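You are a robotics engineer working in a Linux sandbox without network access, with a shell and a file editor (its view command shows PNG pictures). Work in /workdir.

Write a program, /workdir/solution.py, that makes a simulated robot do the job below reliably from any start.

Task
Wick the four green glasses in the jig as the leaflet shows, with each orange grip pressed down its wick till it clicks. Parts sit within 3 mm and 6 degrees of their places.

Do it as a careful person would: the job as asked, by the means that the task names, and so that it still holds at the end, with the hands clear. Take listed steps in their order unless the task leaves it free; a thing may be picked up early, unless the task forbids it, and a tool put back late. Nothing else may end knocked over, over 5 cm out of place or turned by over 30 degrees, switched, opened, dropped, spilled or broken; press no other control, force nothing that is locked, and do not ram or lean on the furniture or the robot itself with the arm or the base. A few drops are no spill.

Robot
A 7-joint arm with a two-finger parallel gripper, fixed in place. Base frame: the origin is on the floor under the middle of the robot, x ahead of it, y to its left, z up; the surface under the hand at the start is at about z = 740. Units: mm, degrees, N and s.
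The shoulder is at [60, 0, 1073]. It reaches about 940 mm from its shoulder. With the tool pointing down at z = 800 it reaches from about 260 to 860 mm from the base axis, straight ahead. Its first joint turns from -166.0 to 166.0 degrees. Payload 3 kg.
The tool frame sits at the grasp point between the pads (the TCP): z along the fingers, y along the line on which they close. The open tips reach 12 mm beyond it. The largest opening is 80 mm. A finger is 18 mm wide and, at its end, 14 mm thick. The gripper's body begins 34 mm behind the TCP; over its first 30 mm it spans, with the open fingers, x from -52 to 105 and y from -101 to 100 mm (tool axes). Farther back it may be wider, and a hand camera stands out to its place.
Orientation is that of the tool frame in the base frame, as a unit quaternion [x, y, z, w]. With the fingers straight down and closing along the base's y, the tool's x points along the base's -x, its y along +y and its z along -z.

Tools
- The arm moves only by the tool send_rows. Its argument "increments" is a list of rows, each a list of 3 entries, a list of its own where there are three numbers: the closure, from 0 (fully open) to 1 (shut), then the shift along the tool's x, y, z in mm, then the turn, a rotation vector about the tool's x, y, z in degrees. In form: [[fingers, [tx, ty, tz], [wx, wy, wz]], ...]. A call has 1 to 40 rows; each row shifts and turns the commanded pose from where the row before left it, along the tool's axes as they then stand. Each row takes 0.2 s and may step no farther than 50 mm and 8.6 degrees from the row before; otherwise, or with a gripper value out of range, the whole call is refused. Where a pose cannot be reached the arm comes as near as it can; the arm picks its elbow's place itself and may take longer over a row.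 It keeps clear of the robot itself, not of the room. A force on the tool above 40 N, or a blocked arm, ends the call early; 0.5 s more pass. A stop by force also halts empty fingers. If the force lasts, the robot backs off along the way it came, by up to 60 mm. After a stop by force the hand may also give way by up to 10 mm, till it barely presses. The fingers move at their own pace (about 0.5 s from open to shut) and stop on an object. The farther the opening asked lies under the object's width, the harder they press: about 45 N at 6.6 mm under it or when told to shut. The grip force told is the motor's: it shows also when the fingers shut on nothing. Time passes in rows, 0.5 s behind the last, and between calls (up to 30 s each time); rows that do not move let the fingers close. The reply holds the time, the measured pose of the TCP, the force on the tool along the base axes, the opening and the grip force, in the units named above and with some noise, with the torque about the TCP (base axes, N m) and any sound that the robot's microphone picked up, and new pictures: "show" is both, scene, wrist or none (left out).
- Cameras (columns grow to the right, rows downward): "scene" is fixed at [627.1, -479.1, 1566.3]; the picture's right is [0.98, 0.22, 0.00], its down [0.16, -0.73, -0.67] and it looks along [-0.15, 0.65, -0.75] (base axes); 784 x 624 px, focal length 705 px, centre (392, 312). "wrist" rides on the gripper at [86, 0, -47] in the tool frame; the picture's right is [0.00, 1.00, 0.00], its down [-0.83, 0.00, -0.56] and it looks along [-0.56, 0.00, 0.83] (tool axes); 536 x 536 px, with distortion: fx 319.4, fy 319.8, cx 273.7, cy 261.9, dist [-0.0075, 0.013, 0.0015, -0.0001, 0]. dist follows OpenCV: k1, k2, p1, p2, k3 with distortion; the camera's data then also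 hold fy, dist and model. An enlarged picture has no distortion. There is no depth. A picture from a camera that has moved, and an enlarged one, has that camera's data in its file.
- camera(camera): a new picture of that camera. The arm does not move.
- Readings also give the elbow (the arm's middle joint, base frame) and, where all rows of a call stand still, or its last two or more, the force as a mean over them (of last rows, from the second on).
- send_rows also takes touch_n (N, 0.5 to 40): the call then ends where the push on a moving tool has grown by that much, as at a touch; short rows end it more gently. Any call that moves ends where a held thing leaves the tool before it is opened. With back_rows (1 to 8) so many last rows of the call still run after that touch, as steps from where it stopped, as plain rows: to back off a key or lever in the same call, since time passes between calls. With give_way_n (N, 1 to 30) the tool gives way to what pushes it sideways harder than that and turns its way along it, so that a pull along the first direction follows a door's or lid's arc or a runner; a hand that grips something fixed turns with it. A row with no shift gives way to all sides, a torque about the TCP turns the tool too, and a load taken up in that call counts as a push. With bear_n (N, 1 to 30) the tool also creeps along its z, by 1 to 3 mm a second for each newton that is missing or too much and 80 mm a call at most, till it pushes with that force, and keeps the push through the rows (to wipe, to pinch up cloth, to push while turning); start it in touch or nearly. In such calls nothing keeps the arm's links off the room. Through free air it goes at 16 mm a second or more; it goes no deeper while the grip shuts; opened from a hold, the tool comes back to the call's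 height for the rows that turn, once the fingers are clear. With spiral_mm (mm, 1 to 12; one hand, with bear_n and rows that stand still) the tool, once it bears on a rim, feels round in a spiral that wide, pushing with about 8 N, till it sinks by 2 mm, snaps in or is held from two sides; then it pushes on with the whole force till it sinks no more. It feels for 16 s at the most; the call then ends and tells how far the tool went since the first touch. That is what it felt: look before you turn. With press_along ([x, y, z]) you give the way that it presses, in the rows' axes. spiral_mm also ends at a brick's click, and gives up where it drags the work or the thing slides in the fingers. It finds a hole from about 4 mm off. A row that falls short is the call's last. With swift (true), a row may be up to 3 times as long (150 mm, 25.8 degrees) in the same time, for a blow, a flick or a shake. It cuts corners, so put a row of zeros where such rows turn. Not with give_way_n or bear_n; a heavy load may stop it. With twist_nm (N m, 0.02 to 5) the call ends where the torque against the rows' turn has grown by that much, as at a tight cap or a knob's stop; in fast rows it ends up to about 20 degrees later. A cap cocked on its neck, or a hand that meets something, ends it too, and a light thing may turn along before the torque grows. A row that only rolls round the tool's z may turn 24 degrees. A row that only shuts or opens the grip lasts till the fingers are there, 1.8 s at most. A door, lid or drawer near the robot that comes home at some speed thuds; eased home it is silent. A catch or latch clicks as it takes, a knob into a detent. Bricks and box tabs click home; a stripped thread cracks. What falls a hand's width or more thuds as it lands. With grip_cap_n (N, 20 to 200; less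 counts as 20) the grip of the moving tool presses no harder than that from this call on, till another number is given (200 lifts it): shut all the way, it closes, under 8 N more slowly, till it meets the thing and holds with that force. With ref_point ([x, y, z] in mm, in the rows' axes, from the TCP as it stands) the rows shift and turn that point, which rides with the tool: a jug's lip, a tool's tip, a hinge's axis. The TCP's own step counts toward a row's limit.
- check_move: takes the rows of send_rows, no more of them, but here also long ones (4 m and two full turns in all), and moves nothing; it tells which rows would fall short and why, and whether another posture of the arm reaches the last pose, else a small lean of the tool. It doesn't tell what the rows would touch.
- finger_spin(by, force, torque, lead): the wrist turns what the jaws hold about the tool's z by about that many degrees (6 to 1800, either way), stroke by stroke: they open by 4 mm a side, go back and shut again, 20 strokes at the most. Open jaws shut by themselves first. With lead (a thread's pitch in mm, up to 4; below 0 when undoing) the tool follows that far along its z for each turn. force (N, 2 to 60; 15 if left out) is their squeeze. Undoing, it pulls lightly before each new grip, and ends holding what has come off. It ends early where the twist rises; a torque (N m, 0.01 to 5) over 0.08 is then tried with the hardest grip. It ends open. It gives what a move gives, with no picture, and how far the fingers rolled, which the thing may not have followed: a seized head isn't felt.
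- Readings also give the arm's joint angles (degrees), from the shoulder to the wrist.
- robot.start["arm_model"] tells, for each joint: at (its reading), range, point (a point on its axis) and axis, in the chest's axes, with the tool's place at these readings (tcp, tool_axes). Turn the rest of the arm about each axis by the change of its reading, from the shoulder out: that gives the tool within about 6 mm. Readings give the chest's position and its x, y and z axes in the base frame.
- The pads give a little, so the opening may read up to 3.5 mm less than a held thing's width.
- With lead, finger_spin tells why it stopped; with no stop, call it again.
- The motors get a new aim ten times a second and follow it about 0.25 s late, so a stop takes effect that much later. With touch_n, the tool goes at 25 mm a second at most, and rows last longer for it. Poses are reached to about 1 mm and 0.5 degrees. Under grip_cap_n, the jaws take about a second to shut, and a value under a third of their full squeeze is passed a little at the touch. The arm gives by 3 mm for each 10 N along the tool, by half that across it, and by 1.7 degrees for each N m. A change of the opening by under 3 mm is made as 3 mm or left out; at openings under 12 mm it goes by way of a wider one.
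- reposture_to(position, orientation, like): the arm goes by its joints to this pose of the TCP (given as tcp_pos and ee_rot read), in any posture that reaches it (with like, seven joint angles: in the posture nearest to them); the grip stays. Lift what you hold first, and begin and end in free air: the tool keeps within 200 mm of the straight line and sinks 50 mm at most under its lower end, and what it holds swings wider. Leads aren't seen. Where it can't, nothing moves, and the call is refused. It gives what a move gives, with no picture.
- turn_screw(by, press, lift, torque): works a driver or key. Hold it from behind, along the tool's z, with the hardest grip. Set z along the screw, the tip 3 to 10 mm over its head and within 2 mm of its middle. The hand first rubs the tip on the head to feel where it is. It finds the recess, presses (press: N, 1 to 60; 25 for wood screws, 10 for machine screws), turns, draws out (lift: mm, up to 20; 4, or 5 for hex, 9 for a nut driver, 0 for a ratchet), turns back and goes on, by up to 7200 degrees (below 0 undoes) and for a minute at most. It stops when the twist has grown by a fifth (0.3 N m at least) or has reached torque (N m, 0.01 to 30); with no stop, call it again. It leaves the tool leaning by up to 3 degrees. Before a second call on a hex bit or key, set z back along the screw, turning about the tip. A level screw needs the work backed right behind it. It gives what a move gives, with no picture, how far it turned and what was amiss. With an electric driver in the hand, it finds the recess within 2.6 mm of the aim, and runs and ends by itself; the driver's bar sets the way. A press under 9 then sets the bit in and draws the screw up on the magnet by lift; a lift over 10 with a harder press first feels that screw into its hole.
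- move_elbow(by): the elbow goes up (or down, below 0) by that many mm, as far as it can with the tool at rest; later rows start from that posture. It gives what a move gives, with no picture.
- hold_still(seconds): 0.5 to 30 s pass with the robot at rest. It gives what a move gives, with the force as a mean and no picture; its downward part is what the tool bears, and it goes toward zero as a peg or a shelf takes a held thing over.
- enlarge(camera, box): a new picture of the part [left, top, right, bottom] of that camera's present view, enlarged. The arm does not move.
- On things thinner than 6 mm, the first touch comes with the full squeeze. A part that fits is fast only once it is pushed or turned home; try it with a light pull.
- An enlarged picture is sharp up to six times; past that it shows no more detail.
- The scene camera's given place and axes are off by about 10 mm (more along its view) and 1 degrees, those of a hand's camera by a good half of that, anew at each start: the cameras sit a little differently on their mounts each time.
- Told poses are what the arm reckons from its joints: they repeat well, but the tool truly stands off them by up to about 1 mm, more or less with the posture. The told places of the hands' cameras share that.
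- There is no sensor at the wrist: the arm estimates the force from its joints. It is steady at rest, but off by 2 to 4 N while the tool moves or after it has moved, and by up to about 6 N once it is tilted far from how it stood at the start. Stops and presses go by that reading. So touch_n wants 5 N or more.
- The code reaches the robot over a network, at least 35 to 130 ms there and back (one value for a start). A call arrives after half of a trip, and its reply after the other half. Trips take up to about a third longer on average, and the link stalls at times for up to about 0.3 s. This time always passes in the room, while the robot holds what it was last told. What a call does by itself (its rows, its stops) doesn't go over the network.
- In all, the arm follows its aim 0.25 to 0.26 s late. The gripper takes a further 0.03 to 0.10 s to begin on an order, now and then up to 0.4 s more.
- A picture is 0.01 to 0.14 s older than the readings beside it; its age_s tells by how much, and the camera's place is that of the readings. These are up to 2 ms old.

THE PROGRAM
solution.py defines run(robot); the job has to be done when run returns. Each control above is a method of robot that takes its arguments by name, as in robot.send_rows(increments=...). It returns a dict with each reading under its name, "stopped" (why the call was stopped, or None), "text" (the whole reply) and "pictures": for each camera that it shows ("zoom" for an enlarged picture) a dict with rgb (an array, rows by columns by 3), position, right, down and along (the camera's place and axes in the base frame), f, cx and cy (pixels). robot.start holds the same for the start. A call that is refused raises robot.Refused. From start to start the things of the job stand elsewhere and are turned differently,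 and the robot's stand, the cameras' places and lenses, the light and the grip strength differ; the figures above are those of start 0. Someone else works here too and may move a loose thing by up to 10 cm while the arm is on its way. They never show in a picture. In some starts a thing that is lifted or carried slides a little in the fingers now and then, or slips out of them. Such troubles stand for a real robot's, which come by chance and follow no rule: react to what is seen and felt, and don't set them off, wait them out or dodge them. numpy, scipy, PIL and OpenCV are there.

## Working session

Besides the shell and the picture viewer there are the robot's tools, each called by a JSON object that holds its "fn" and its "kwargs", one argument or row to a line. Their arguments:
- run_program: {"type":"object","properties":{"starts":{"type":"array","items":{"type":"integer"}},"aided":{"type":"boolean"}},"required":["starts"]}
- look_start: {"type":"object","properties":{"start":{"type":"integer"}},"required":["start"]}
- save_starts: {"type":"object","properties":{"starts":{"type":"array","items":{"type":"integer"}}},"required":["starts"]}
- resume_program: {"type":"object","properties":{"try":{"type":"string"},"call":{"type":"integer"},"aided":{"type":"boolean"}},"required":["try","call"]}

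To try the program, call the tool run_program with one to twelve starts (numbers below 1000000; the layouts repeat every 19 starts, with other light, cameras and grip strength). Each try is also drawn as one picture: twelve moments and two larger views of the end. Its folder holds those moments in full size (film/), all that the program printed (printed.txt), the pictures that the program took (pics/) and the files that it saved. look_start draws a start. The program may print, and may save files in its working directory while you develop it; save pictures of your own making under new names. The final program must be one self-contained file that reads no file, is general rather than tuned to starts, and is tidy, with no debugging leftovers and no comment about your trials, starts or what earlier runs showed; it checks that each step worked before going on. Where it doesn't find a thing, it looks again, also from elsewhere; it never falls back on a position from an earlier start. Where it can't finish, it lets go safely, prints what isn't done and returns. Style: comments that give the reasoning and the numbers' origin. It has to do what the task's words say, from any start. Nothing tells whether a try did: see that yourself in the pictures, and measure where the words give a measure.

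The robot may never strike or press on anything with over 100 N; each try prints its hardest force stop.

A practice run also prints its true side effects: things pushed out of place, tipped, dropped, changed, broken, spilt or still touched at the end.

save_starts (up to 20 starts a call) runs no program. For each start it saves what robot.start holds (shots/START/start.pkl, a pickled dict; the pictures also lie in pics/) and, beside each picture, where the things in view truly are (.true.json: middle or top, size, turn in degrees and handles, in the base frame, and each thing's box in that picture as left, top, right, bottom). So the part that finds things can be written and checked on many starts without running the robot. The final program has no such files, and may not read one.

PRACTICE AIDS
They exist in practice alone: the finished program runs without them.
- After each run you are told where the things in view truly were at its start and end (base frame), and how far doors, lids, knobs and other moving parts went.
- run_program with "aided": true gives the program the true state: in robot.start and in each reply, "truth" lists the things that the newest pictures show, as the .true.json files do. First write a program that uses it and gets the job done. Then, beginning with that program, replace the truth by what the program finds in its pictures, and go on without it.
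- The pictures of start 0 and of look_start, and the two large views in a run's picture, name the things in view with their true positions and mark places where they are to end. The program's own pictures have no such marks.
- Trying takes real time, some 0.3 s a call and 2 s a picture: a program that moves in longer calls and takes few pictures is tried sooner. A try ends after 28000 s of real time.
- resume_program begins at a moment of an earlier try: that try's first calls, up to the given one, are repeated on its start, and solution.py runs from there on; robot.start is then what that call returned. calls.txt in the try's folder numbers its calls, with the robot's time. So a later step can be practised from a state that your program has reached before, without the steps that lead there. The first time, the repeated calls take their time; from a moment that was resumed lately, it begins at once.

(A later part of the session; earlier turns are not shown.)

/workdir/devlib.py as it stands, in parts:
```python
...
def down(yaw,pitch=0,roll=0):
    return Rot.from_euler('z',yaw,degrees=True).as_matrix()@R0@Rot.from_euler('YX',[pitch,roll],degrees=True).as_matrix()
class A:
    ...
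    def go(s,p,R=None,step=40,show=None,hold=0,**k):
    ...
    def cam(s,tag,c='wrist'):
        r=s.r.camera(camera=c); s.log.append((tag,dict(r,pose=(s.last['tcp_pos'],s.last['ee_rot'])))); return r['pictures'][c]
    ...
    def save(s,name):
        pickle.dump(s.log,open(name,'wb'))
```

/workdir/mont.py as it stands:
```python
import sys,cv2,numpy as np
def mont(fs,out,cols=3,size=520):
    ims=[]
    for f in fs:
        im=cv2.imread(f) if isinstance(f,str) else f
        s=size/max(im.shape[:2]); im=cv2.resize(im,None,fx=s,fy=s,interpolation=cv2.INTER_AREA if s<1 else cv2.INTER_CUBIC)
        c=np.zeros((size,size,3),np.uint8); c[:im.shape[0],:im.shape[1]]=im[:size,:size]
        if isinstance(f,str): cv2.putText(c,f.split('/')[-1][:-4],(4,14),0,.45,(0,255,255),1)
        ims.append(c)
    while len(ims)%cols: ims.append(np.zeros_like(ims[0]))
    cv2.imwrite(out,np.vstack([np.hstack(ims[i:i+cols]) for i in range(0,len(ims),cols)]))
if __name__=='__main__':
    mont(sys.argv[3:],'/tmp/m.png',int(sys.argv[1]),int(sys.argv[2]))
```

{"fn": "run_program", "kwargs": {
  "starts": [0]
}}

```text
start 0: the program ran to its end; ended at 53 s after 49 calls; force stops 0; side effects: none; picture: runs/004_start0/film.png
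truly, at the start (base frame, mm): wicking jig middle [537.0, 195.0, 766.0], turned -45.0 degrees; candle glass middle [505.0, 349.0, 783.0], turned -133.0 degrees; candle glass middle [310.0, 456.0, 783.0], turned 20.0 degrees; candle glass middle [281.0, 248.0, 783.0], turned 116.0 degrees; candle glass middle [416.0, 529.0, 777.0], turned 14.0 degrees; waxed wick middle [657.0, -9.0, 805.0], turned -45.0 degrees; waxed wick middle [688.0, -40.0, 805.0], turned -45.0 degrees; waxed wick middle [719.0, -71.0, 805.0], turned -45.0 degrees; waxed wick middle [750.0, -103.0, 805.0], turned -45.0 degrees; centring bar middle [740.0, 37.0, 759.0], turned 167.0 degrees; centring bar middle [670.0, 215.0, 759.0], turned 93.0 degrees; centring bar middle [577.0, -14.0, 759.0], turned -140.0 degrees; centring bar middle [830.0, -34.0, 759.0], turned 45.0 degrees; wick grip middle [559.0, 322.0, 760.0], turned 178.0 degrees; wick grip middle [457.0, 49.0, 760.0], turned 111.0 degrees; wick grip middle [418.0, 153.0, 760.0], turned 14.0 degrees
truly, at the end (base frame, mm): wicking jig middle [537.0, 195.0, 766.0], turned -45.0 degrees; candle glass middle [505.0, 349.0, 783.0], turned -133.0 degrees; candle glass middle [310.0, 456.0, 783.0], turned 20.0 degrees; candle glass middle [281.0, 248.0, 783.0], turned 116.0 degrees; candle glass middle [416.0, 529.0, 777.0], turned 14.0 degrees; waxed wick middle [657.0, -9.0, 805.0], turned -45.0 degrees; waxed wick middle [688.0, -40.0, 805.0], turned -45.0 degrees; waxed wick middle [719.0, -71.0, 805.0], turned -45.0 degrees; waxed wick middle [750.0, -103.0, 805.0], turned -45.0 degrees; centring bar middle [740.0, 37.0, 759.0], turned 167.0 degrees; centring bar middle [670.0, 215.0, 759.0], turned 93.0 degrees; centring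 bar middle [577.0, -14.0, 759.0], turned -140.0 degrees; centring bar middle [830.0, -34.0, 759.0], turned 45.0 degrees; wick grip middle [559.0, 322.0, 760.0], turned 178.0 degrees; wick grip middle [457.0, 49.0, 760.0], turned 111.0 degrees; wick grip middle [418.0, 153.0, 760.0], turned 14.0 degrees
8, -1.5] 25.0
z [0 0 1] moved [-0.07 -0.07  0.9 ] [ 0.15 -0.06 -0.  ] pos [534.5, 196.1, 943.5] [-0.1, 1.1, -1.0] 25.8
z5 [0 0 5] moved [-0.27  0.14  4.8 ] [-0.15  0.06  0.  ] pos [534.6, 196.4, 938.7] [0.6, 2.0, -0.9] 27.3
z5 [0 0 5] moved [ 0.01 -0.16  4.9 ] [0. 0. 0.] pos [534.7, 196.3, 933.8] [-1.5, 0.2, -0.3] 28.9
z5 [0 0 5] moved [ 0.01 -0.02  4.7 ] [0. 0. 0.] pos [534.7, 196.3, 929.1] [-0.7, 2.1, -1.3] 30.5
z5 [0 0 5] moved [ 0.08 -0.23  5.4 ] [0. 0. 0.] pos [534.8, 196.1, 923.7] [-1.1, 1.4, -1.1] 32.1
z5t [ 0  0 -5] moved [-0.29  0.3  -5.6 ] [ 0.15 -0.06 -0.  ] pos [534.8, 196.5, 929.3] [0.2, 1.9, -0.4] 33.7
z5t [ 0  0 -5] moved [-0.08 -0.21 -4.5 ] [0. 0. 0.] pos [535.0, 196.4, 933.8] [-0.3, 2.0, -0.1] 35.2
z5t [ 0  0 -5] moved [ 0.48  0.22 -5.2 ] [0. 0. 0.] pos [534.5, 196.2, 939.0] [-0.1, 0.8, -1.3] 36.8
z5t [ 0  0 -5] moved [ 0.13  0.01 -5.  ] [0. 0. 0.] pos [534.4, 196.1, 944.0] [-0.9, 0.1, -1.0] 38.4
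big [30  0  0] moved [30.12 -0.41  0.12] [-0.11 -0.04  0.  ] pos [513.4, 174.5, 943.8] [0.0, 0.7, -0.6] 39.2
big [-30   0   0] moved [-29.98   0.55  -0.2 ] [-0.09  0.21 -0.11] pos [534.2, 196.1, 944.1] [-0.6, 0.3, -1.4] 40.0
big [30  0  0] moved [29.98 -0.07  0.31] [ 0.19 -0.17  0.11] pos [513.1, 174.8, 943.8] [0.1, 0.6, -1.1] 40.8
big [-30   0   0] moved [-30.05   0.2    0.28] [-0.09  0.21 -0.11] pos [534.2, 196.2, 943.6] [-1.5, 2.1, -0.7] 41.6
big [30  0  0] moved [ 3.027e+01 -3.500e-01  3.000e-02] [-0.02 -0.26  0.11] pos [513.1, 174.5, 943.6] [-0.5, 1.1, -0.8] 42.4
big [-30   0   0] moved [-30.19  -0.23  -0.4 ] [-0.09  0.21 -0.11] pos [534.6, 195.7, 944.1] [-0.7, -0.7, -2.3] 43.1
big [30  0  0] moved [30.33  1.13  0.61] [ 0.09 -0.21  0.11] pos [512.4, 175.0, 943.5] [0.9, 1.2, -0.6] 43.9
big [-30   0   0] moved [-30.83  -0.86  -0.1 ] [-0.09  0.21  0.  ] pos [534.8, 196.2, 943.7] [-0.5, 0.3, -0.8] 44.9
bigz [ 0  0 20] moved [ 0.21  0.26 20.  ] [ 0.15 -0.06 -0.  ] pos [534.4, 196.3, 923.7] [-0.9, 0.7, -0.4] 46.2
bigz [  0   0 -20] moved [ -0.02   0.04 -20.  ] [0. 0. 0.] pos [534.4, 196.3, 943.7] [-0.4, 1.0, -1.3] 47.6
bigz [ 0  0 20] moved [ 0.3  -0.32 20.  ] [0. 0. 0.] pos [534.4, 195.9, 923.7] [-1.2, 1.4, -1.0] 49.0
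bigz [  0   0 -20] moved [ -0.16   0.18 -19.9 ] [0. 0. 0.] pos [534.4, 196.1, 943.6] [-0.7, 1.8, -0.1] 50.4
bigz [ 0  0 20] moved [ 0.16  0.1  19.8 ] [-0.11 -0.04  0.  ] pos [534.2, 196.1, 923.8] [0.1, 1.6, -0.5] 51.8
bigz [  0   0 -20] moved [ -0.1    0.15 -20.2 ] [ 0.11  0.04 -0.  ] pos [534.2, 196.2, 944.0] [-0.2, 1.1, -0.4] 53.1
```

```bash
cd /workdir; cat $(ls -d runs/* | tail -1)/printed.txt | cut -c1-140
```

```text
go [537. 195. 950.] err [ 0.  -0.3 -0.6] [-0.11 -0.04 -0.13] None [-0.6, 2.0, -0.7] [36.6, 4.3, -14.4, 133.0, 1.8, 42.8, -24.3] t 2.2
zero [0 0 0] moved [ 0.07 -0.07  0.1 ] [ 0.04 -0.11  0.11] pos [537.0, 194.6, 949.3] [-1.1, 2.5, -1.1] 3.0
zero [0 0 0] moved [0. 0. 0.] [0. 0. 0.] pos [537.0, 194.6, 949.3] [-1.0, 2.4, -0.9] 3.8
zero [0 0 0] moved [0. 0. 0.] [0. 0. 0.] pos [537.0, 194.6, 949.3] [-1.1, 2.6, -0.9] 4.5
zero [0 0 0] moved [0. 0. 0.] [0. 0. 0.] pos [537.0, 194.6, 949.3] [-1.2, 2.3, -1.1] 5.3
zero5 [0 0 0] moved [0. 0. 0.] [0. 0. 0.] pos [537.0, 194.6, 949.3] [-1.2, 2.6, -1.1] 6.9
zero5 [0 0 0] moved [0. 0. 0.] [0. 0. 0.] pos [537.0, 194.6, 949.3] [-1.1, 2.4, -0.9] 8.5
hold [537.0, 194.6, 949.3] [-0.383, 0.924, 0.001, 0.001] [-1.1, 2.6, -1.0]
hold [537.0, 194.6, 949.3] [-0.383, 0.924, 0.001, 0.001] [-1.2, 2.4, -0.9]
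x [0.2 0.  0. ] moved [0. 0. 0.] [0. 0. 0.] pos [537.0, 194.6, 949.3] [-1.1, 2.4, -1.0] 12.4
x [0.2 0.  0. ] moved [0. 0. 0.] [0. 0. 0.] pos [537.0, 194.6, 949.3] [-1.1, 2.4, -0.9] 13.2
x [0.2 0.  0. ] moved [0. 0. 0.] [0. 0. 0.] pos [537.0, 194.6, 949.3] [-1.2, 2.2, -1.0] 14.0
x [0.2 0.  0. ] moved [0. 0. 0.] [0. 0. 0.] pos [537.0, 194.6, 949.3] [-0.9, 2.3, -1.0] 14.8
x [0.2 0.  0. ] moved [ 0.78  0.5  -0.3 ] [0. 0. 0.] pos [536.1, 194.4, 949.6] [-0.2, 1.3, -1.3] 15.6
x [0.2 0.  0. ] moved [ 0.07 -0.07  0.1 ] [0. 0. 0.] pos [536.1, 194.3, 949.5] [-0.1, 1.2, -1.1] 16.4
y [0.  0.4 0. ] moved [0. 0. 0.] [0. 0. 0.] pos [536.1, 194.3, 949.5] [-0.1, 1.2, -1.4] 17.1
y [0.  0.4 0. ] moved [0. 0. 0.] [0. 0. 0.] pos [536.1, 194.3, 949.5] [-0.2, 1.2, -1.1] 17.9
y [0.  0.4 0. ] moved [-0.57  1.13  0.  ] [0. 0. 0.] pos [535.7, 195.5, 949.5] [-1.4, 1.1, -1.3] 18.7
y [0.  0.4 0. ] moved [ 0.78  0.64 -0.2 ] [0. 0. 0.] pos [534.7, 195.4, 949.7] [-1.9, 1.1, -1.4] 19.5
y [0.  0.4 0. ] moved [ 0.  -0.   0.1] [0. 0. 0.] pos [534.7, 195.4, 949.6] [-1.8, 1.2, -1.5] 20.3
y [0.  0.4 0. ] moved [-0.64  0.64  0.1 ] [0. 0. 0.] pos [534.7, 196.3, 949.5] [-0.6, 0.5, -2.2] 21.1
z [0 0 1] moved [ 0.07 -0.07  1.1 ] [-0.15  0.06  0.  ] pos [534.7, 196.2, 948.4] [-0.3, 0.3, -2.2] 21.8
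z [0 0 1] moved [0.28 0.14 1.  ] [0. 0. 0.] pos [534.4, 196.1, 947.4] [-1.4, -1.0, -1.7] 22.6
z [0 0 1] moved [-0.14 -0.    1.  ] [0. 0. 0.] pos [534.5, 196.2, 946.4] [-0.9, 0.7, -1.3] 23.4
z [0 0 1] moved [0.07 0.07 1.  ] [0. 0. 0.] pos [534.4, 196.2, 945.4] [-0.9, 0.4, -1.2] 24.2
z [0 0 1] moved [ 0.07 -0.07  1.  ] [0. 0. 0.] pos [534.4, 196.1, 944.4] [-2.0, 0.8, -1.5] 25.0
z [0 0 1] moved [-0.07 -0.07  0.9 ] [ 0.15 -0.06 -0.  ] pos [534.5, 196.1, 943.5] [-0.1, 1.1, -1.0] 25.8
z5 [0 0 5] moved [-0.27  0.14  4.8 ] [-0.15  0.06  0.  ] pos [534.6, 196.4, 938.7] [0.6, 2.0, -0.9] 27.3
z5 [0 0 5] moved [ 0.01 -0.16  4.9 ] [0. 0. 0.] pos [534.7, 196.3, 933.8] [-1.5, 0.2, -0.3] 28.9
z5 [0 0 5] moved [ 0.01 -0.02  4.7 ] [0. 0. 0.] pos [534.7, 196.3, 929.1] [-0.7, 2.1, -1.3] 30.5
z5 [0 0 5] moved [ 0.08 -0.23  5.4 ] [0. 0. 0.] pos [534.8, 196.1, 923.7] [-1.1, 1.4, -1.1] 32.1
z5t [ 0  0 -5] moved [-0.29  0.3  -5.6 ] [ 0.15 -0.06 -0.  ] pos [534.8, 196.5, 929.3] [0.2, 1.9, -0.4] 33.7
z5t [ 0  0 -5] moved [-0.08 -0.21 -4.5 ] [0. 0. 0.] pos [535.0, 196.4, 933.8] [-0.3, 2.0, -0.1] 35.2
z5t [ 0  0 -5] moved [ 0.48  0.22 -5.2 ] [0. 0. 0.] pos [534.5, 196.2, 939.0] [-0.1, 0.8, -1.3] 36.8
z5t [ 0  0 -5] moved [ 0.13  0.01 -5.  ] [0. 0. 0.] pos [534.4, 196.1, 944.0] [-0.9, 0.1, -1.0] 38.4
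big [30  0  0] moved [30.12 -0.41  0.12] [-0.11 -0.04  0.  ] pos [513.4, 174.5, 943.8] [0.0, 0.7, -0.6] 39.2
big [-30   0   0] moved [-29.98   0.55  -0.2 ] [-0.09  0.21 -0.11] pos [534.2, 196.1, 944.1] [-0.6, 0.3, -1.4] 40.0
big [30  0  0] moved [29.98 -0.07  0.31] [ 0.19 -0.17  0.11] pos [513.1, 174.8, 943.8] [0.1, 0.6, -1.1] 40.8
big [-30   0   0] moved [-30.05   0.2    0.28] [-0.09  0.21 -0.11] pos [534.2, 196.2, 943.6] [-1.5, 2.1, -0.7] 41.6
big [30  0  0] moved [ 3.027e+01 -3.500e-01  3.000e-02] [-0.02 -0.26  0.11] pos [513.1, 174.5, 943.6] [-0.5, 1.1, -0.8] 42.4
big [-30   0   0] moved [-30.19  -0.23  -0.4 ] [-0.09  0.21 -0.11] pos [534.6, 195.7, 944.1] [-0.7, -0.7, -2.3] 43.1
big [30  0  0] moved [30.33  1.13  0.61] [ 0.09 -0.21  0.11] pos [512.4, 175.0, 943.5] [0.9, 1.2, -0.6] 43.9
big [-30   0   0] moved [-30.83  -0.86  -0.1 ] [-0.09  0.21  0.  ] pos [534.8, 196.2, 943.7] [-0.5, 0.3, -0.8] 44.9
bigz [ 0  0 20] moved [ 0.21  0.26 20.  ] [ 0.15 -0.06 -0.  ] pos [534.4, 196.3, 923.7] [-0.9, 0.7, -0.4] 46.2
bigz [  0   0 -20] moved [ -0.02   0.04 -20.  ] [0. 0. 0.] pos [534.4, 196.3, 943.7] [-0.4, 1.0, -1.3] 47.6
bigz [ 0  0 20] moved [ 0.3  -0.32 20.  ] [0. 0. 0.] pos [534.4, 195.9, 923.7] [-1.2, 1.4, -1.0] 49.0
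bigz [  0   0 -20] moved [ -0.16   0.18 -19.9 ] [0. 0. 0.] pos [534.4, 196.1, 943.6] [-0.7, 1.8, -0.1] 50.4
bigz [ 0  0 20] moved [ 0.16  0.1  19.8 ] [-0.11 -0.04  0.  ] pos [534.2, 196.1, 923.8] [0.1, 1.6, -0.5] 51.8
bigz [  0   0 -20] moved [ -0.1    0.15 -20.2 ] [ 0.11  0.04 -0.  ] pos [534.2, 196.2, 944.0] [-0.2, 1.1, -0.4] 53.1
```

```bash
cd /workdir; cat > /tmp/a.py <<'EOF'
import pickle, json, numpy as np, cv2
from mont import mont
def truth(s):
    th={}
    for c in ('scene','wrist'):
        for t in json.load(open(f'shots/{s}/pics/000_{c}.true.json'))['things']:
            th[(t['name'],tuple(t['centre']))]=t
    return list(th.values())
ws=[]
for s in range(19):
    T=truth(s)
    j=[t for t in T if 'jig' in t['name']][0]
    a=np.radians(-45); U=np.array([np.cos(a),np.sin(a)]);V=np.array([-U[1],U[0]])
    c=np.array(j['centre'][:2])
    out=f'{s:2d} J({c@U:.0f},{c@V:.0f})'
    for n,l in (('candle glass','G'),('waxed wick','W'),('centring bar','B'),('wick grip','g')):
        L=[t for t in T if t['name']==n]
        if l=='W': L=L[:1]
        out+=' '+l+':'+' '.join('%d,%d'%((np.array(t['centre'][:2])-c)@U,(np.array(t['centre'][:2])-c)@V)+('/%d'%((t['yaw']+45)%180) if l in 'BW' else '') for t in L)
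    out+=' rmax %d'%max(np.hypot(*t['centre'][:2]) for t in T)+' rmin %d'%min(np.hypot(*t['centre'][:2]) for t in T)
    print(out)
    ws.append(pickle.load(open(f'shots/{s}/start.pkl','rb'))['pictures']['wrist']['rgb'][:,:,::-1].copy())
mont(ws,'/tmp/m.png',5,300)
EOF
PYTHONPATH=. python3 /tmp/a.py
```

```text
Traceback (most recent call last):
  File "/tmp/a.py", line 1, in <module>
    import pickle, json, numpy as np, cv2
ModuleNotFoundError: No module named 'cv2'
```

View /tmp/m.png

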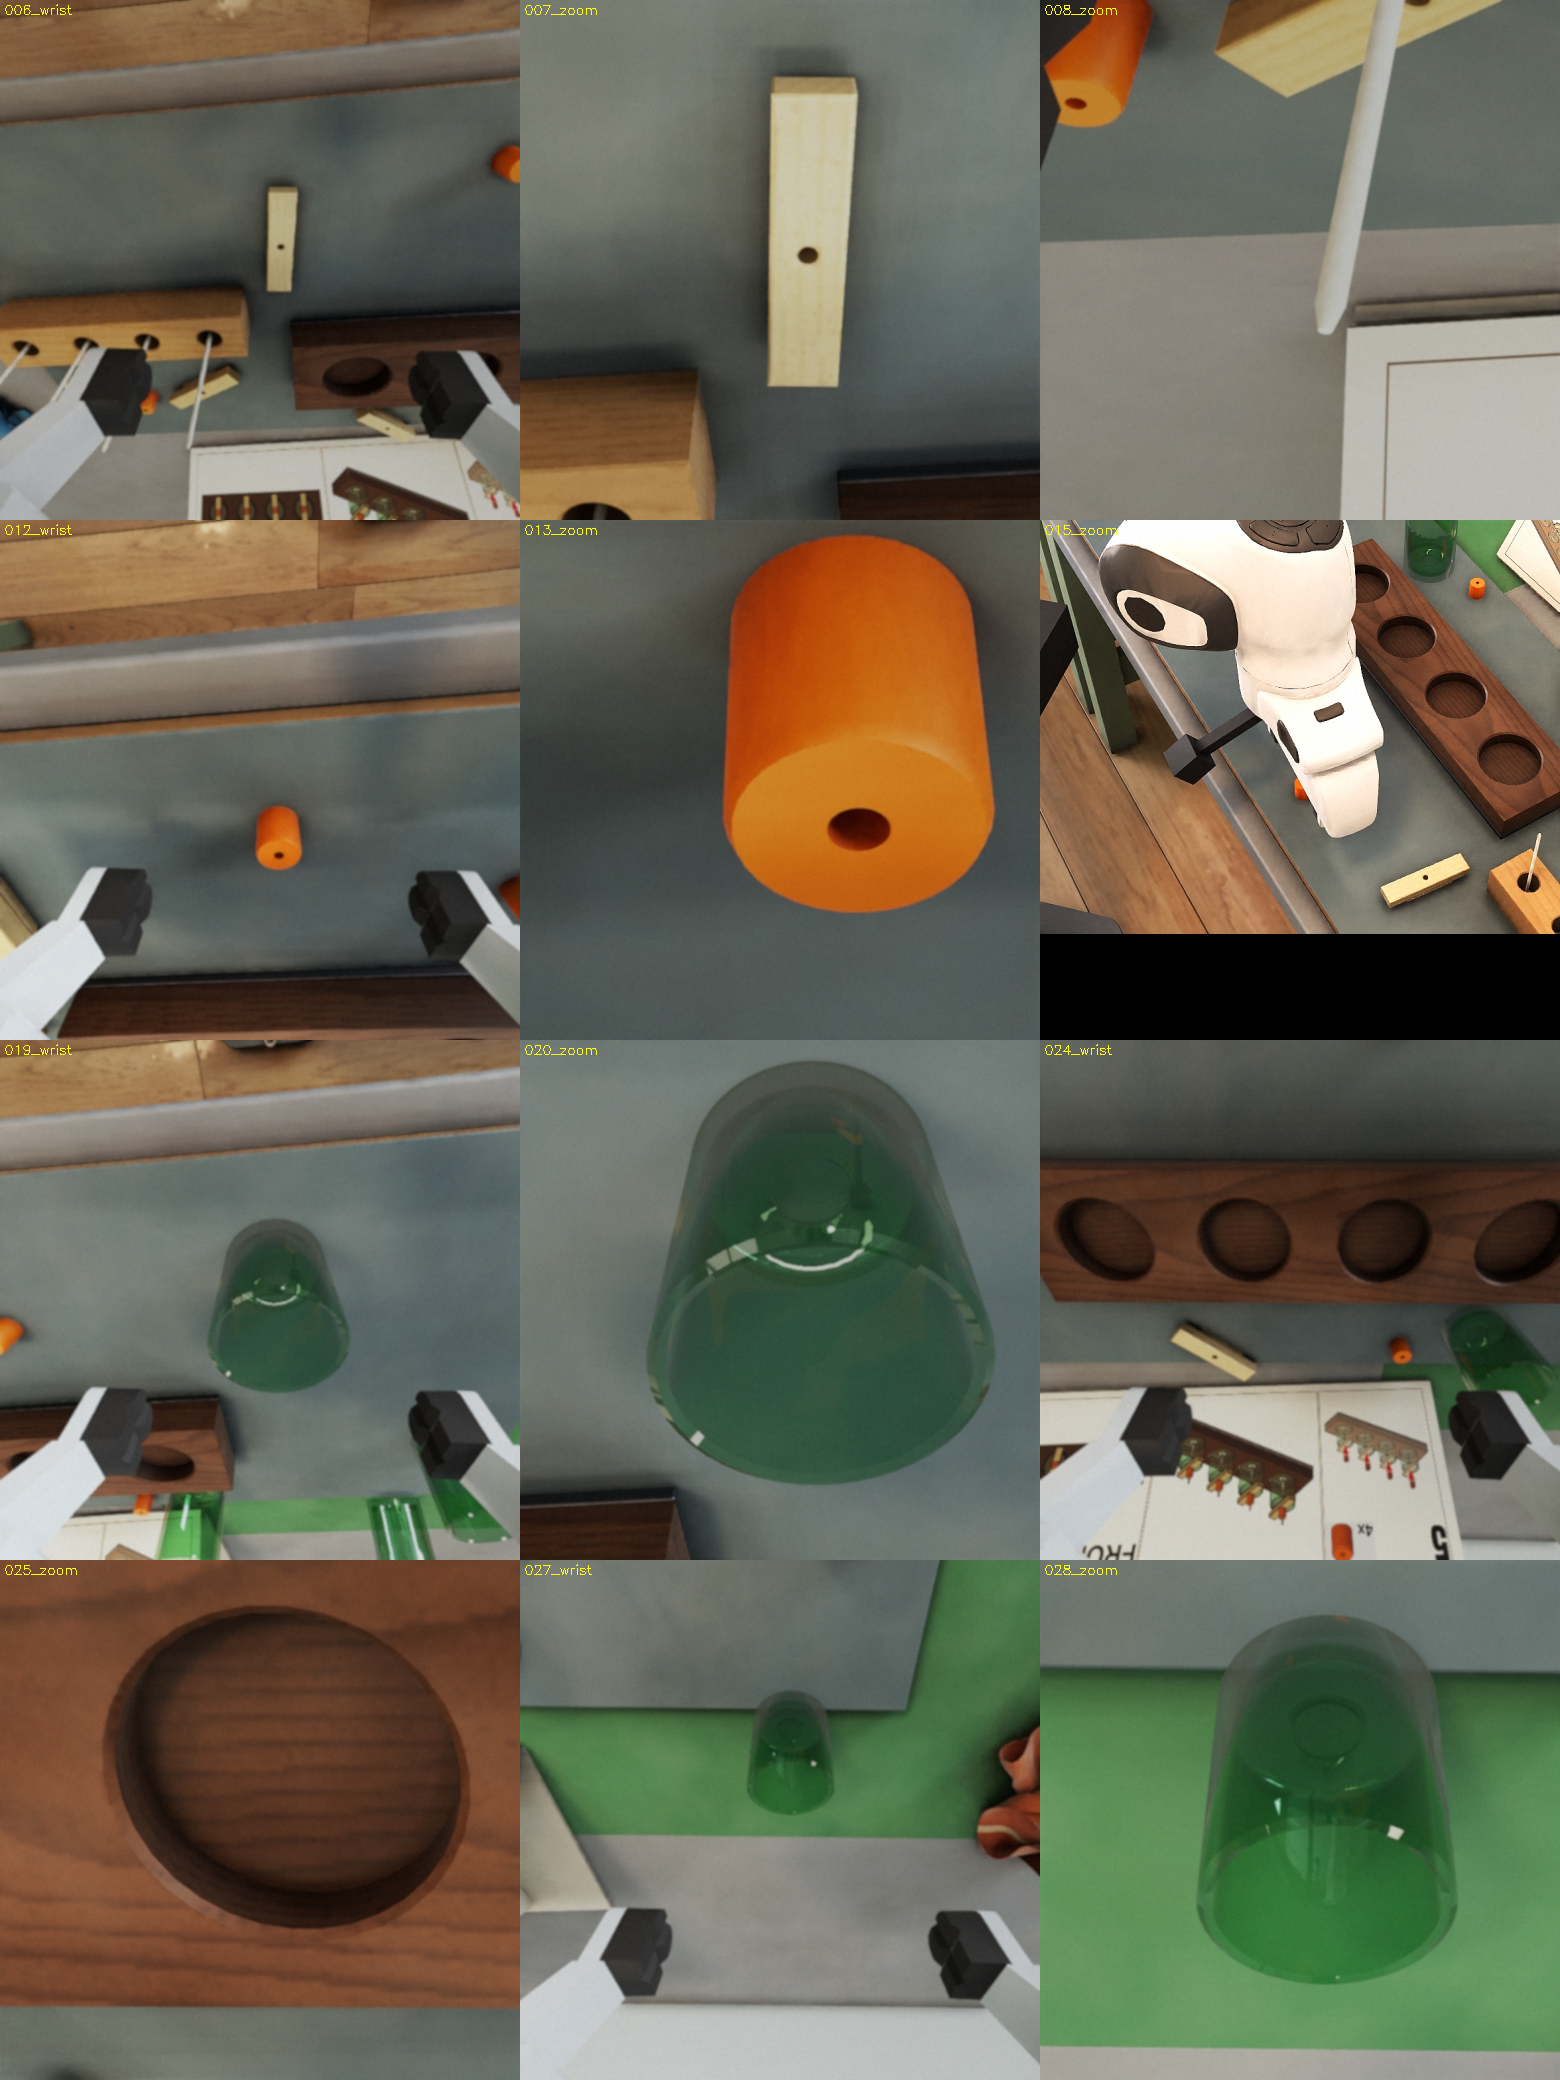

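```bash
cd /workdir; echo $PYTHONPATH; mkdir -p dev; cp /tmp/a.py dev/lay.py; cp mont.py dev/; python3 dev/lay.py
```

```text
 0 J(242,518) G:-131,86 -345,24 -218,-143 -321,150 W:229,-59/0 B:255,31/32 79,108/138 176,-119/85 369,45/90 g:-74,105 46,-159 -54,-113 rmax 830 rmin 374
 1 J(92,518) G:-354,-154 -310,-10 -352,85 -257,-169 W:229,-59/0 B:84,106/157 253,8/54 321,45/90 369,45/90 g:-85,-122 -40,-123 268,141 rmax 751 rmin 385
 2 J(142,668) G:-354,-30 -161,-168 -300,-166 -247,-55 W:228,-60/0 B:275,127/34 272,45/90 123,-96/176 251,-129/9 g:-81,-140 227,-173 111,-169 rmax 898 rmin 500
 3 J(242,569) G:-342,-161 -289,118 -219,-26 -175,-107 W:229,-60/0 B:225,44/90 91,96/34 168,103/104 357,55/48 g:-82,-85 -67,-171 -50,-133 rmax 865 rmin 419
 4 J(92,569) G:-282,-50 -227,56 -141,100 -345,-156 W:229,-60/0 B:67,-111/41 350,118/164 321,43/90 230,-111/170 g:-82,-85 85,-177 -23,78 rmax 816 rmin 429
 5 J(142,668) G:-265,120 -199,-91 -320,-163 -113,-173 W:228,-60/0 B:210,100/37 123,96/143 238,7/27 368,44/90 g:-82,-85 111,-169 65,-160 rmax 876 rmin 495
 6 J(192,668) G:-237,-15 -258,146 -226,-147 -333,38 W:229,-60/0 B:106,116/159 173,-99/102 280,33/95 226,86/125 g:-92,-147 57,-157 25,76 rmax 862 rmin 522
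 7 J(42,618) G:-156,-150 -347,-96 -289,3 -223,91 W:228,-60/0 B:210,103/121 335,123/20 135,82/25 345,19/6 g:-77,-140 85,-130 214,-156 rmax 831 rmin 479
 8 J(192,618) G:-228,-70 -280,-154 -337,57 -364,-57 W:228,-60/0 B:144,120/160 142,-107/33 237,-2/21 352,119/54 g:-80,-173 -12,-140 20,72 rmax 917 rmin 457
 9 J(42,618) G:-354,-137 -353,29 -195,-176 -211,68 W:228,-60/0 B:348,116/126 342,12/9 137,81/0 256,-16/2 g:-83,-125 192,-182 40,72 rmax 832 rmin 466
10 J(192,568) G:-350,-113 -283,115 -345,-39 -96,-91 W:229,-59/0 B:279,129/112 369,-128/33 321,45/90 369,45/90 g:-136,-180 -5,128 -4,-140 rmax 841 rmin 391
11 J(142,668) G:-342,-133 -318,-36 -96,-168 -115,91 W:228,-60/0 B:58,88/175 344,-118/158 328,-19/0 342,64/158 g:-82,-85 123,-164 -26,80 rmax 878 rmin 501
12 J(192,518) G:-282,-72 -123,96 -356,60 -271,-166 W:229,-60/0 B:234,9/86 112,98/171 240,-123/24 137,-98/28 g:-90,-151 34,-174 153,-178 rmax 718 rmin 360
13 J(142,568) G:-249,-137 -317,33 -332,-159 -260,112 W:229,-59/0 B:111,82/151 179,147/2 258,29/114 331,-106/172 g:-89,102 3,-118 313,-168 rmax 783 rmin 443
14 J(92,668) G:-260,-161 -260,-2 -354,-140 -284,126 W:229,-59/0 B:224,45/90 128,-103/112 360,76/48 313,-103/3 g:-73,-107 -10,-123 191,-153 rmax 870 rmin 533
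15 J(156,591) G:-282,94 -310,-156 -364,75 -158,-188 W:215,-82/0 B:57,-103/1 259,21/90 307,21/90 355,21/90 g:-97,-176 -63,93 41,-168 rmax 798 rmin 403
16 J(142,668) G:-274,-66 -145,87 -327,-144 -265,72 W:228,-60/0 B:63,96/113 260,71/90 328,85/27 135,105/131 g:-76,-130 77,-177 28,-161 rmax 888 rmin 534
17 J(190,601) G:-334,84 -118,-173 -257,-15 -197,-167 W:231,-92/0 B:176,-161/49 351,84/5 249,71/108 278,-14/135 g:-79,-118 33,-168 0,-185 rmax 872 rmin 432
18 J(192,618) G:-232,-133 -294,-55 -288,76 -105,106 W:228,-60/0 B:184,99/60 260,81/86 321,45/90 138,-73/172 g:-71,-139 -8,-164 306,-158 rmax 838 rmin 486
```

```bash
cd /workdir; df -h . | tail -1; free -g | head -2; cp devlib.py solution.py
cat >> solution.py <<'EOF'
def run(robot):
    a=A(robot)
    r=robot.start
    sc=r['pictures']['scene']
    look=sc['position']+sc['along']*(740-sc['position'][2])/sc['along'][2]
    az=np.degrees(np.arctan2(look[1],look[0]-60))
    d=np.array([np.cos(np.radians(az)),np.sin(np.radians(az)),0])
    def full(tag):
        r=robot.enlarge(camera='wrist',box=[0,0,536,536]); a.log.append((tag,dict(r,pose=(a.last['tcp_pos'],a.last['ee_rot']))))
        return r
    p=look-d*80; p[2]=1170
    a.go(p,down(az,20),hold=1); rr=full('over')
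    a.cam('over_raw')
    j=[t for t in r['truth']+rr['truth'] if 'jig' in t['name']][0]
    c=np.array(j['centre']); y=(j['yaw']+90)%180-90
    U=np.array([np.cos(np.radians(y)),np.sin(np.radians(y)),0]); V=np.array([-U[1],U[0],0])
    print('look',look,'jig',c)
    def at(u,v,z):
        p=c+U*u+V*v; p[2]=z; return p
    for u in (-270,-90,90,270):
        a.go(at(u,-60,1030),down(y+90,15),hold=1); full('sv')
    for u,v,z,yaw,pitch in ((120,-60,980,75,0),(60,-30,960,130,10),(0,-130,950,0,-15),(-100,-50,980,-70,0)):
        a.go(at(u,v,z),down(y+90+yaw/2,pitch))
        a.go(at(u,v,z),down(y+90+yaw,pitch),hold=1); full('cal')
    for t,x in a.log:
        for k in x.get('pictures',{}): x['pictures'][k]=dict(x['pictures'][k],rgb=cv2.imencode('.png',x['pictures'][k]['rgb'])[1])
    a.save('log.pkl')
EOF
```

```text
/dev/vda        252G  1.5G   80G   2% /
               total        used        free      shared  buff/cache   available
Mem:               3           0           3           0           0           3
```

{"fn": "run_program", "kwargs": {
  "starts": [19],
  "aided": true
}}

```text
start 19: the program ran to its end; ended at 27 s after 23 calls; force stops 0; side effects: none; picture: runs/005_start19/film.png
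truly, at the start (base frame, mm): wicking jig middle [537.0, 195.0, 766.0], turned -45.0 degrees; candle glass middle [505.0, 349.0, 783.0], turned -133.0 degrees; candle glass middle [310.0, 456.0, 783.0], turned 19.0 degrees; candle glass middle [281.0, 248.0, 783.0], turned 116.0 degrees; candle glass middle [416.0, 529.0, 777.0], turned 14.0 degrees; waxed wick middle [657.0, -9.0, 805.0], turned -45.0 degrees; waxed wick middle [688.0, -40.0, 805.0], turned -45.0 degrees; waxed wick middle [719.0, -71.0, 805.0], turned -45.0 degrees; waxed wick middle [750.0, -103.0, 805.0], turned -45.0 degrees; centring bar middle [740.0, 37.0, 759.0], turned 167.0 degrees; centring bar middle [670.0, 215.0, 759.0], turned 93.0 degrees; centring bar middle [577.0, -14.0, 759.0], turned -140.0 degrees; centring bar middle [830.0, -34.0, 759.0], turned 45.0 degrees; wick grip middle [559.0, 322.0, 760.0], turned 178.0 degrees; wick grip middle [457.0, 49.0, 760.0], turned 111.0 degrees; wick grip middle [418.0, 153.0, 760.0], turned 14.0 degrees
truly, at the end (base frame, mm): wicking jig middle [537.0, 195.0, 766.0], turned -45.0 degrees; candle glass middle [505.0, 349.0, 783.0], turned -133.0 degrees; candle glass middle [310.0, 456.0, 783.0], turned 19.0 degrees; candle glass middle [281.0, 248.0, 783.0], turned 116.0 degrees; candle glass middle [416.0, 529.0, 777.0], turned 14.0 degrees; waxed wick middle [657.0, -9.0, 805.0], turned -45.0 degrees; waxed wick middle [688.0, -40.0, 805.0], turned -45.0 degrees; waxed wick middle [719.0, -71.0, 805.0], turned -45.0 degrees; waxed wick middle [750.0, -103.0, 805.0], turned -45.0 degrees; centring bar middle [740.0, 37.0, 759.0], turned 167.0 degrees; centring bar middle [670.0, 215.0, 759.0], turned 93.0 degrees; centring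 bar middle [577.0, -14.0, 759.0], turned -140.0 degrees; centring bar middle [830.0, -34.0, 759.0], turned 45.0 degrees; wick grip middle [559.0, 322.0, 760.0], turned 178.0 degrees; wick grip middle [457.0, 49.0, 760.0], turned 111.0 degrees; wick grip middle [418.0, 153.0, 760.0], turned 14.0 degrees
go [ 392.6  187.7 1170. ] err [-0.45 -0.55  0.6 ] [ 0.03 -0.1  -0.1 ] None [-0.4, -1.3, -1.6] [31.2, -18.8, -1.5, 121.4, -0.4, 97.2, 0.3] t 1.8
look [462.22655342 226.96870809 740.        ] jig [537. 195. 766.]
go [ 303.7  343.5 1030. ] err [-0.25  0.41 -0.2 ] [-0.19  0.22 -0.13] None [-0.7, -1.9, -2.1] [41.3, -10.4, 11.9, 134.2, 4.7, 71.1, 5.7] t 4.2
go [ 430.9  216.2 1030. ] err [ 0.47 -0.81  0.1 ] [ 0.19 -0.13 -0.04] None [-0.3, 0.2, -2.7] [30.7, -9.2, 0.9, 133.1, -3.7, 70.6, -11.8] t 6.2
go [ 558.2   88.9 1030. ] err [-0.91 -0.93  0.4 ] [-0.13 -0.1   0.39] None [-1.2, -0.6, -0.7] [21.1, 2.4, -8.4, 119.9, -7.9, 70.6, -28.5] t 8.2
go [ 685.5  -38.3 1030. ] err [-0.09  0.45  0.6 ] [ 0.08  0.2  -0.2 ] None [-2.1, -0.8, -1.6] [14.0, 22.8, -16.9, 93.2, -4.9, 75.3, -45.8] t 10.2
go [579.4  67.7 980. ] err [ 0.67  0.88 -0.4 ] [ 0.34  0.3  -0.12] None [0.4, -0.2, -2.5] [16.4, 2.6, -8.8, 129.9, 0.1, 47.3, -75.1] t 12.2
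go [579.4  67.7 980. ] err [ 0.07 -0.52 -0.3 ] [ 0.04 -0.16  0.  ] None [0.5, -1.2, -3.3] [14.9, 2.6, -7.6, 129.8, 0.7, 47.6, -113.2] t 13.9
go [558.2 131.4 960. ] err [-0.21  0.74  1.1 ] [-0.08 -0.29  0.21] None [-0.4, -0.7, -1.3] [20.7, 3.1, -3.6, 132.6, -13.6, 44.6, -82.9] t 15.1
go [558.2 131.4 960. ] err [ 0.19 -0.46  0.1 ] [-0.01 -0.12 -0.17] None [-1.2, -0.2, -1.6] [18.0, 0.2, -2.9, 139.3, -6.7, 31.4, -154.7] t 17.7
go [445.1 103.1 950. ] err [-0.58  0.32 -0.4 ] [0.25 0.05 0.16] None [1.2, 0.3, -1.8] [11.6, -18.3, 3.9, 162.8, 21.3, 23.7, -48.0] t 22.0
go [445.1 103.1 950. ] err [0.42 0.02 0.2 ] [0.23 0.04 0.01] None [1.5, 0.9, -1.8] [11.5, -18.2, 3.9, 162.6, 21.1, 23.9, -48.1] t 23.0
go [430.9 230.4 980. ] err [-1.23 -0.36  1.5 ] [-0.13  0.22 -0.21] None [0.7, -1.5, -0.8] [4.7, -13.1, 27.3, 146.2, 8.5, 46.0, 15.3] t 24.7
go [430.9 230.4 980. ] err [ 0.47 -0.16 -1.  ] [-0.17  0.27 -0.04] None [-0.3, -0.6, -0.1] [0.8, -13.1, 31.2, 146.1, 10.0, 45.6, 49.3] t 26.5
```

```bash
cd /workdir; d=$(ls -d runs/* | tail -1); python3 mont.py 4 390 $(ls $d/pics/*.png | tail -n +3)
```

```text
(no output)
```

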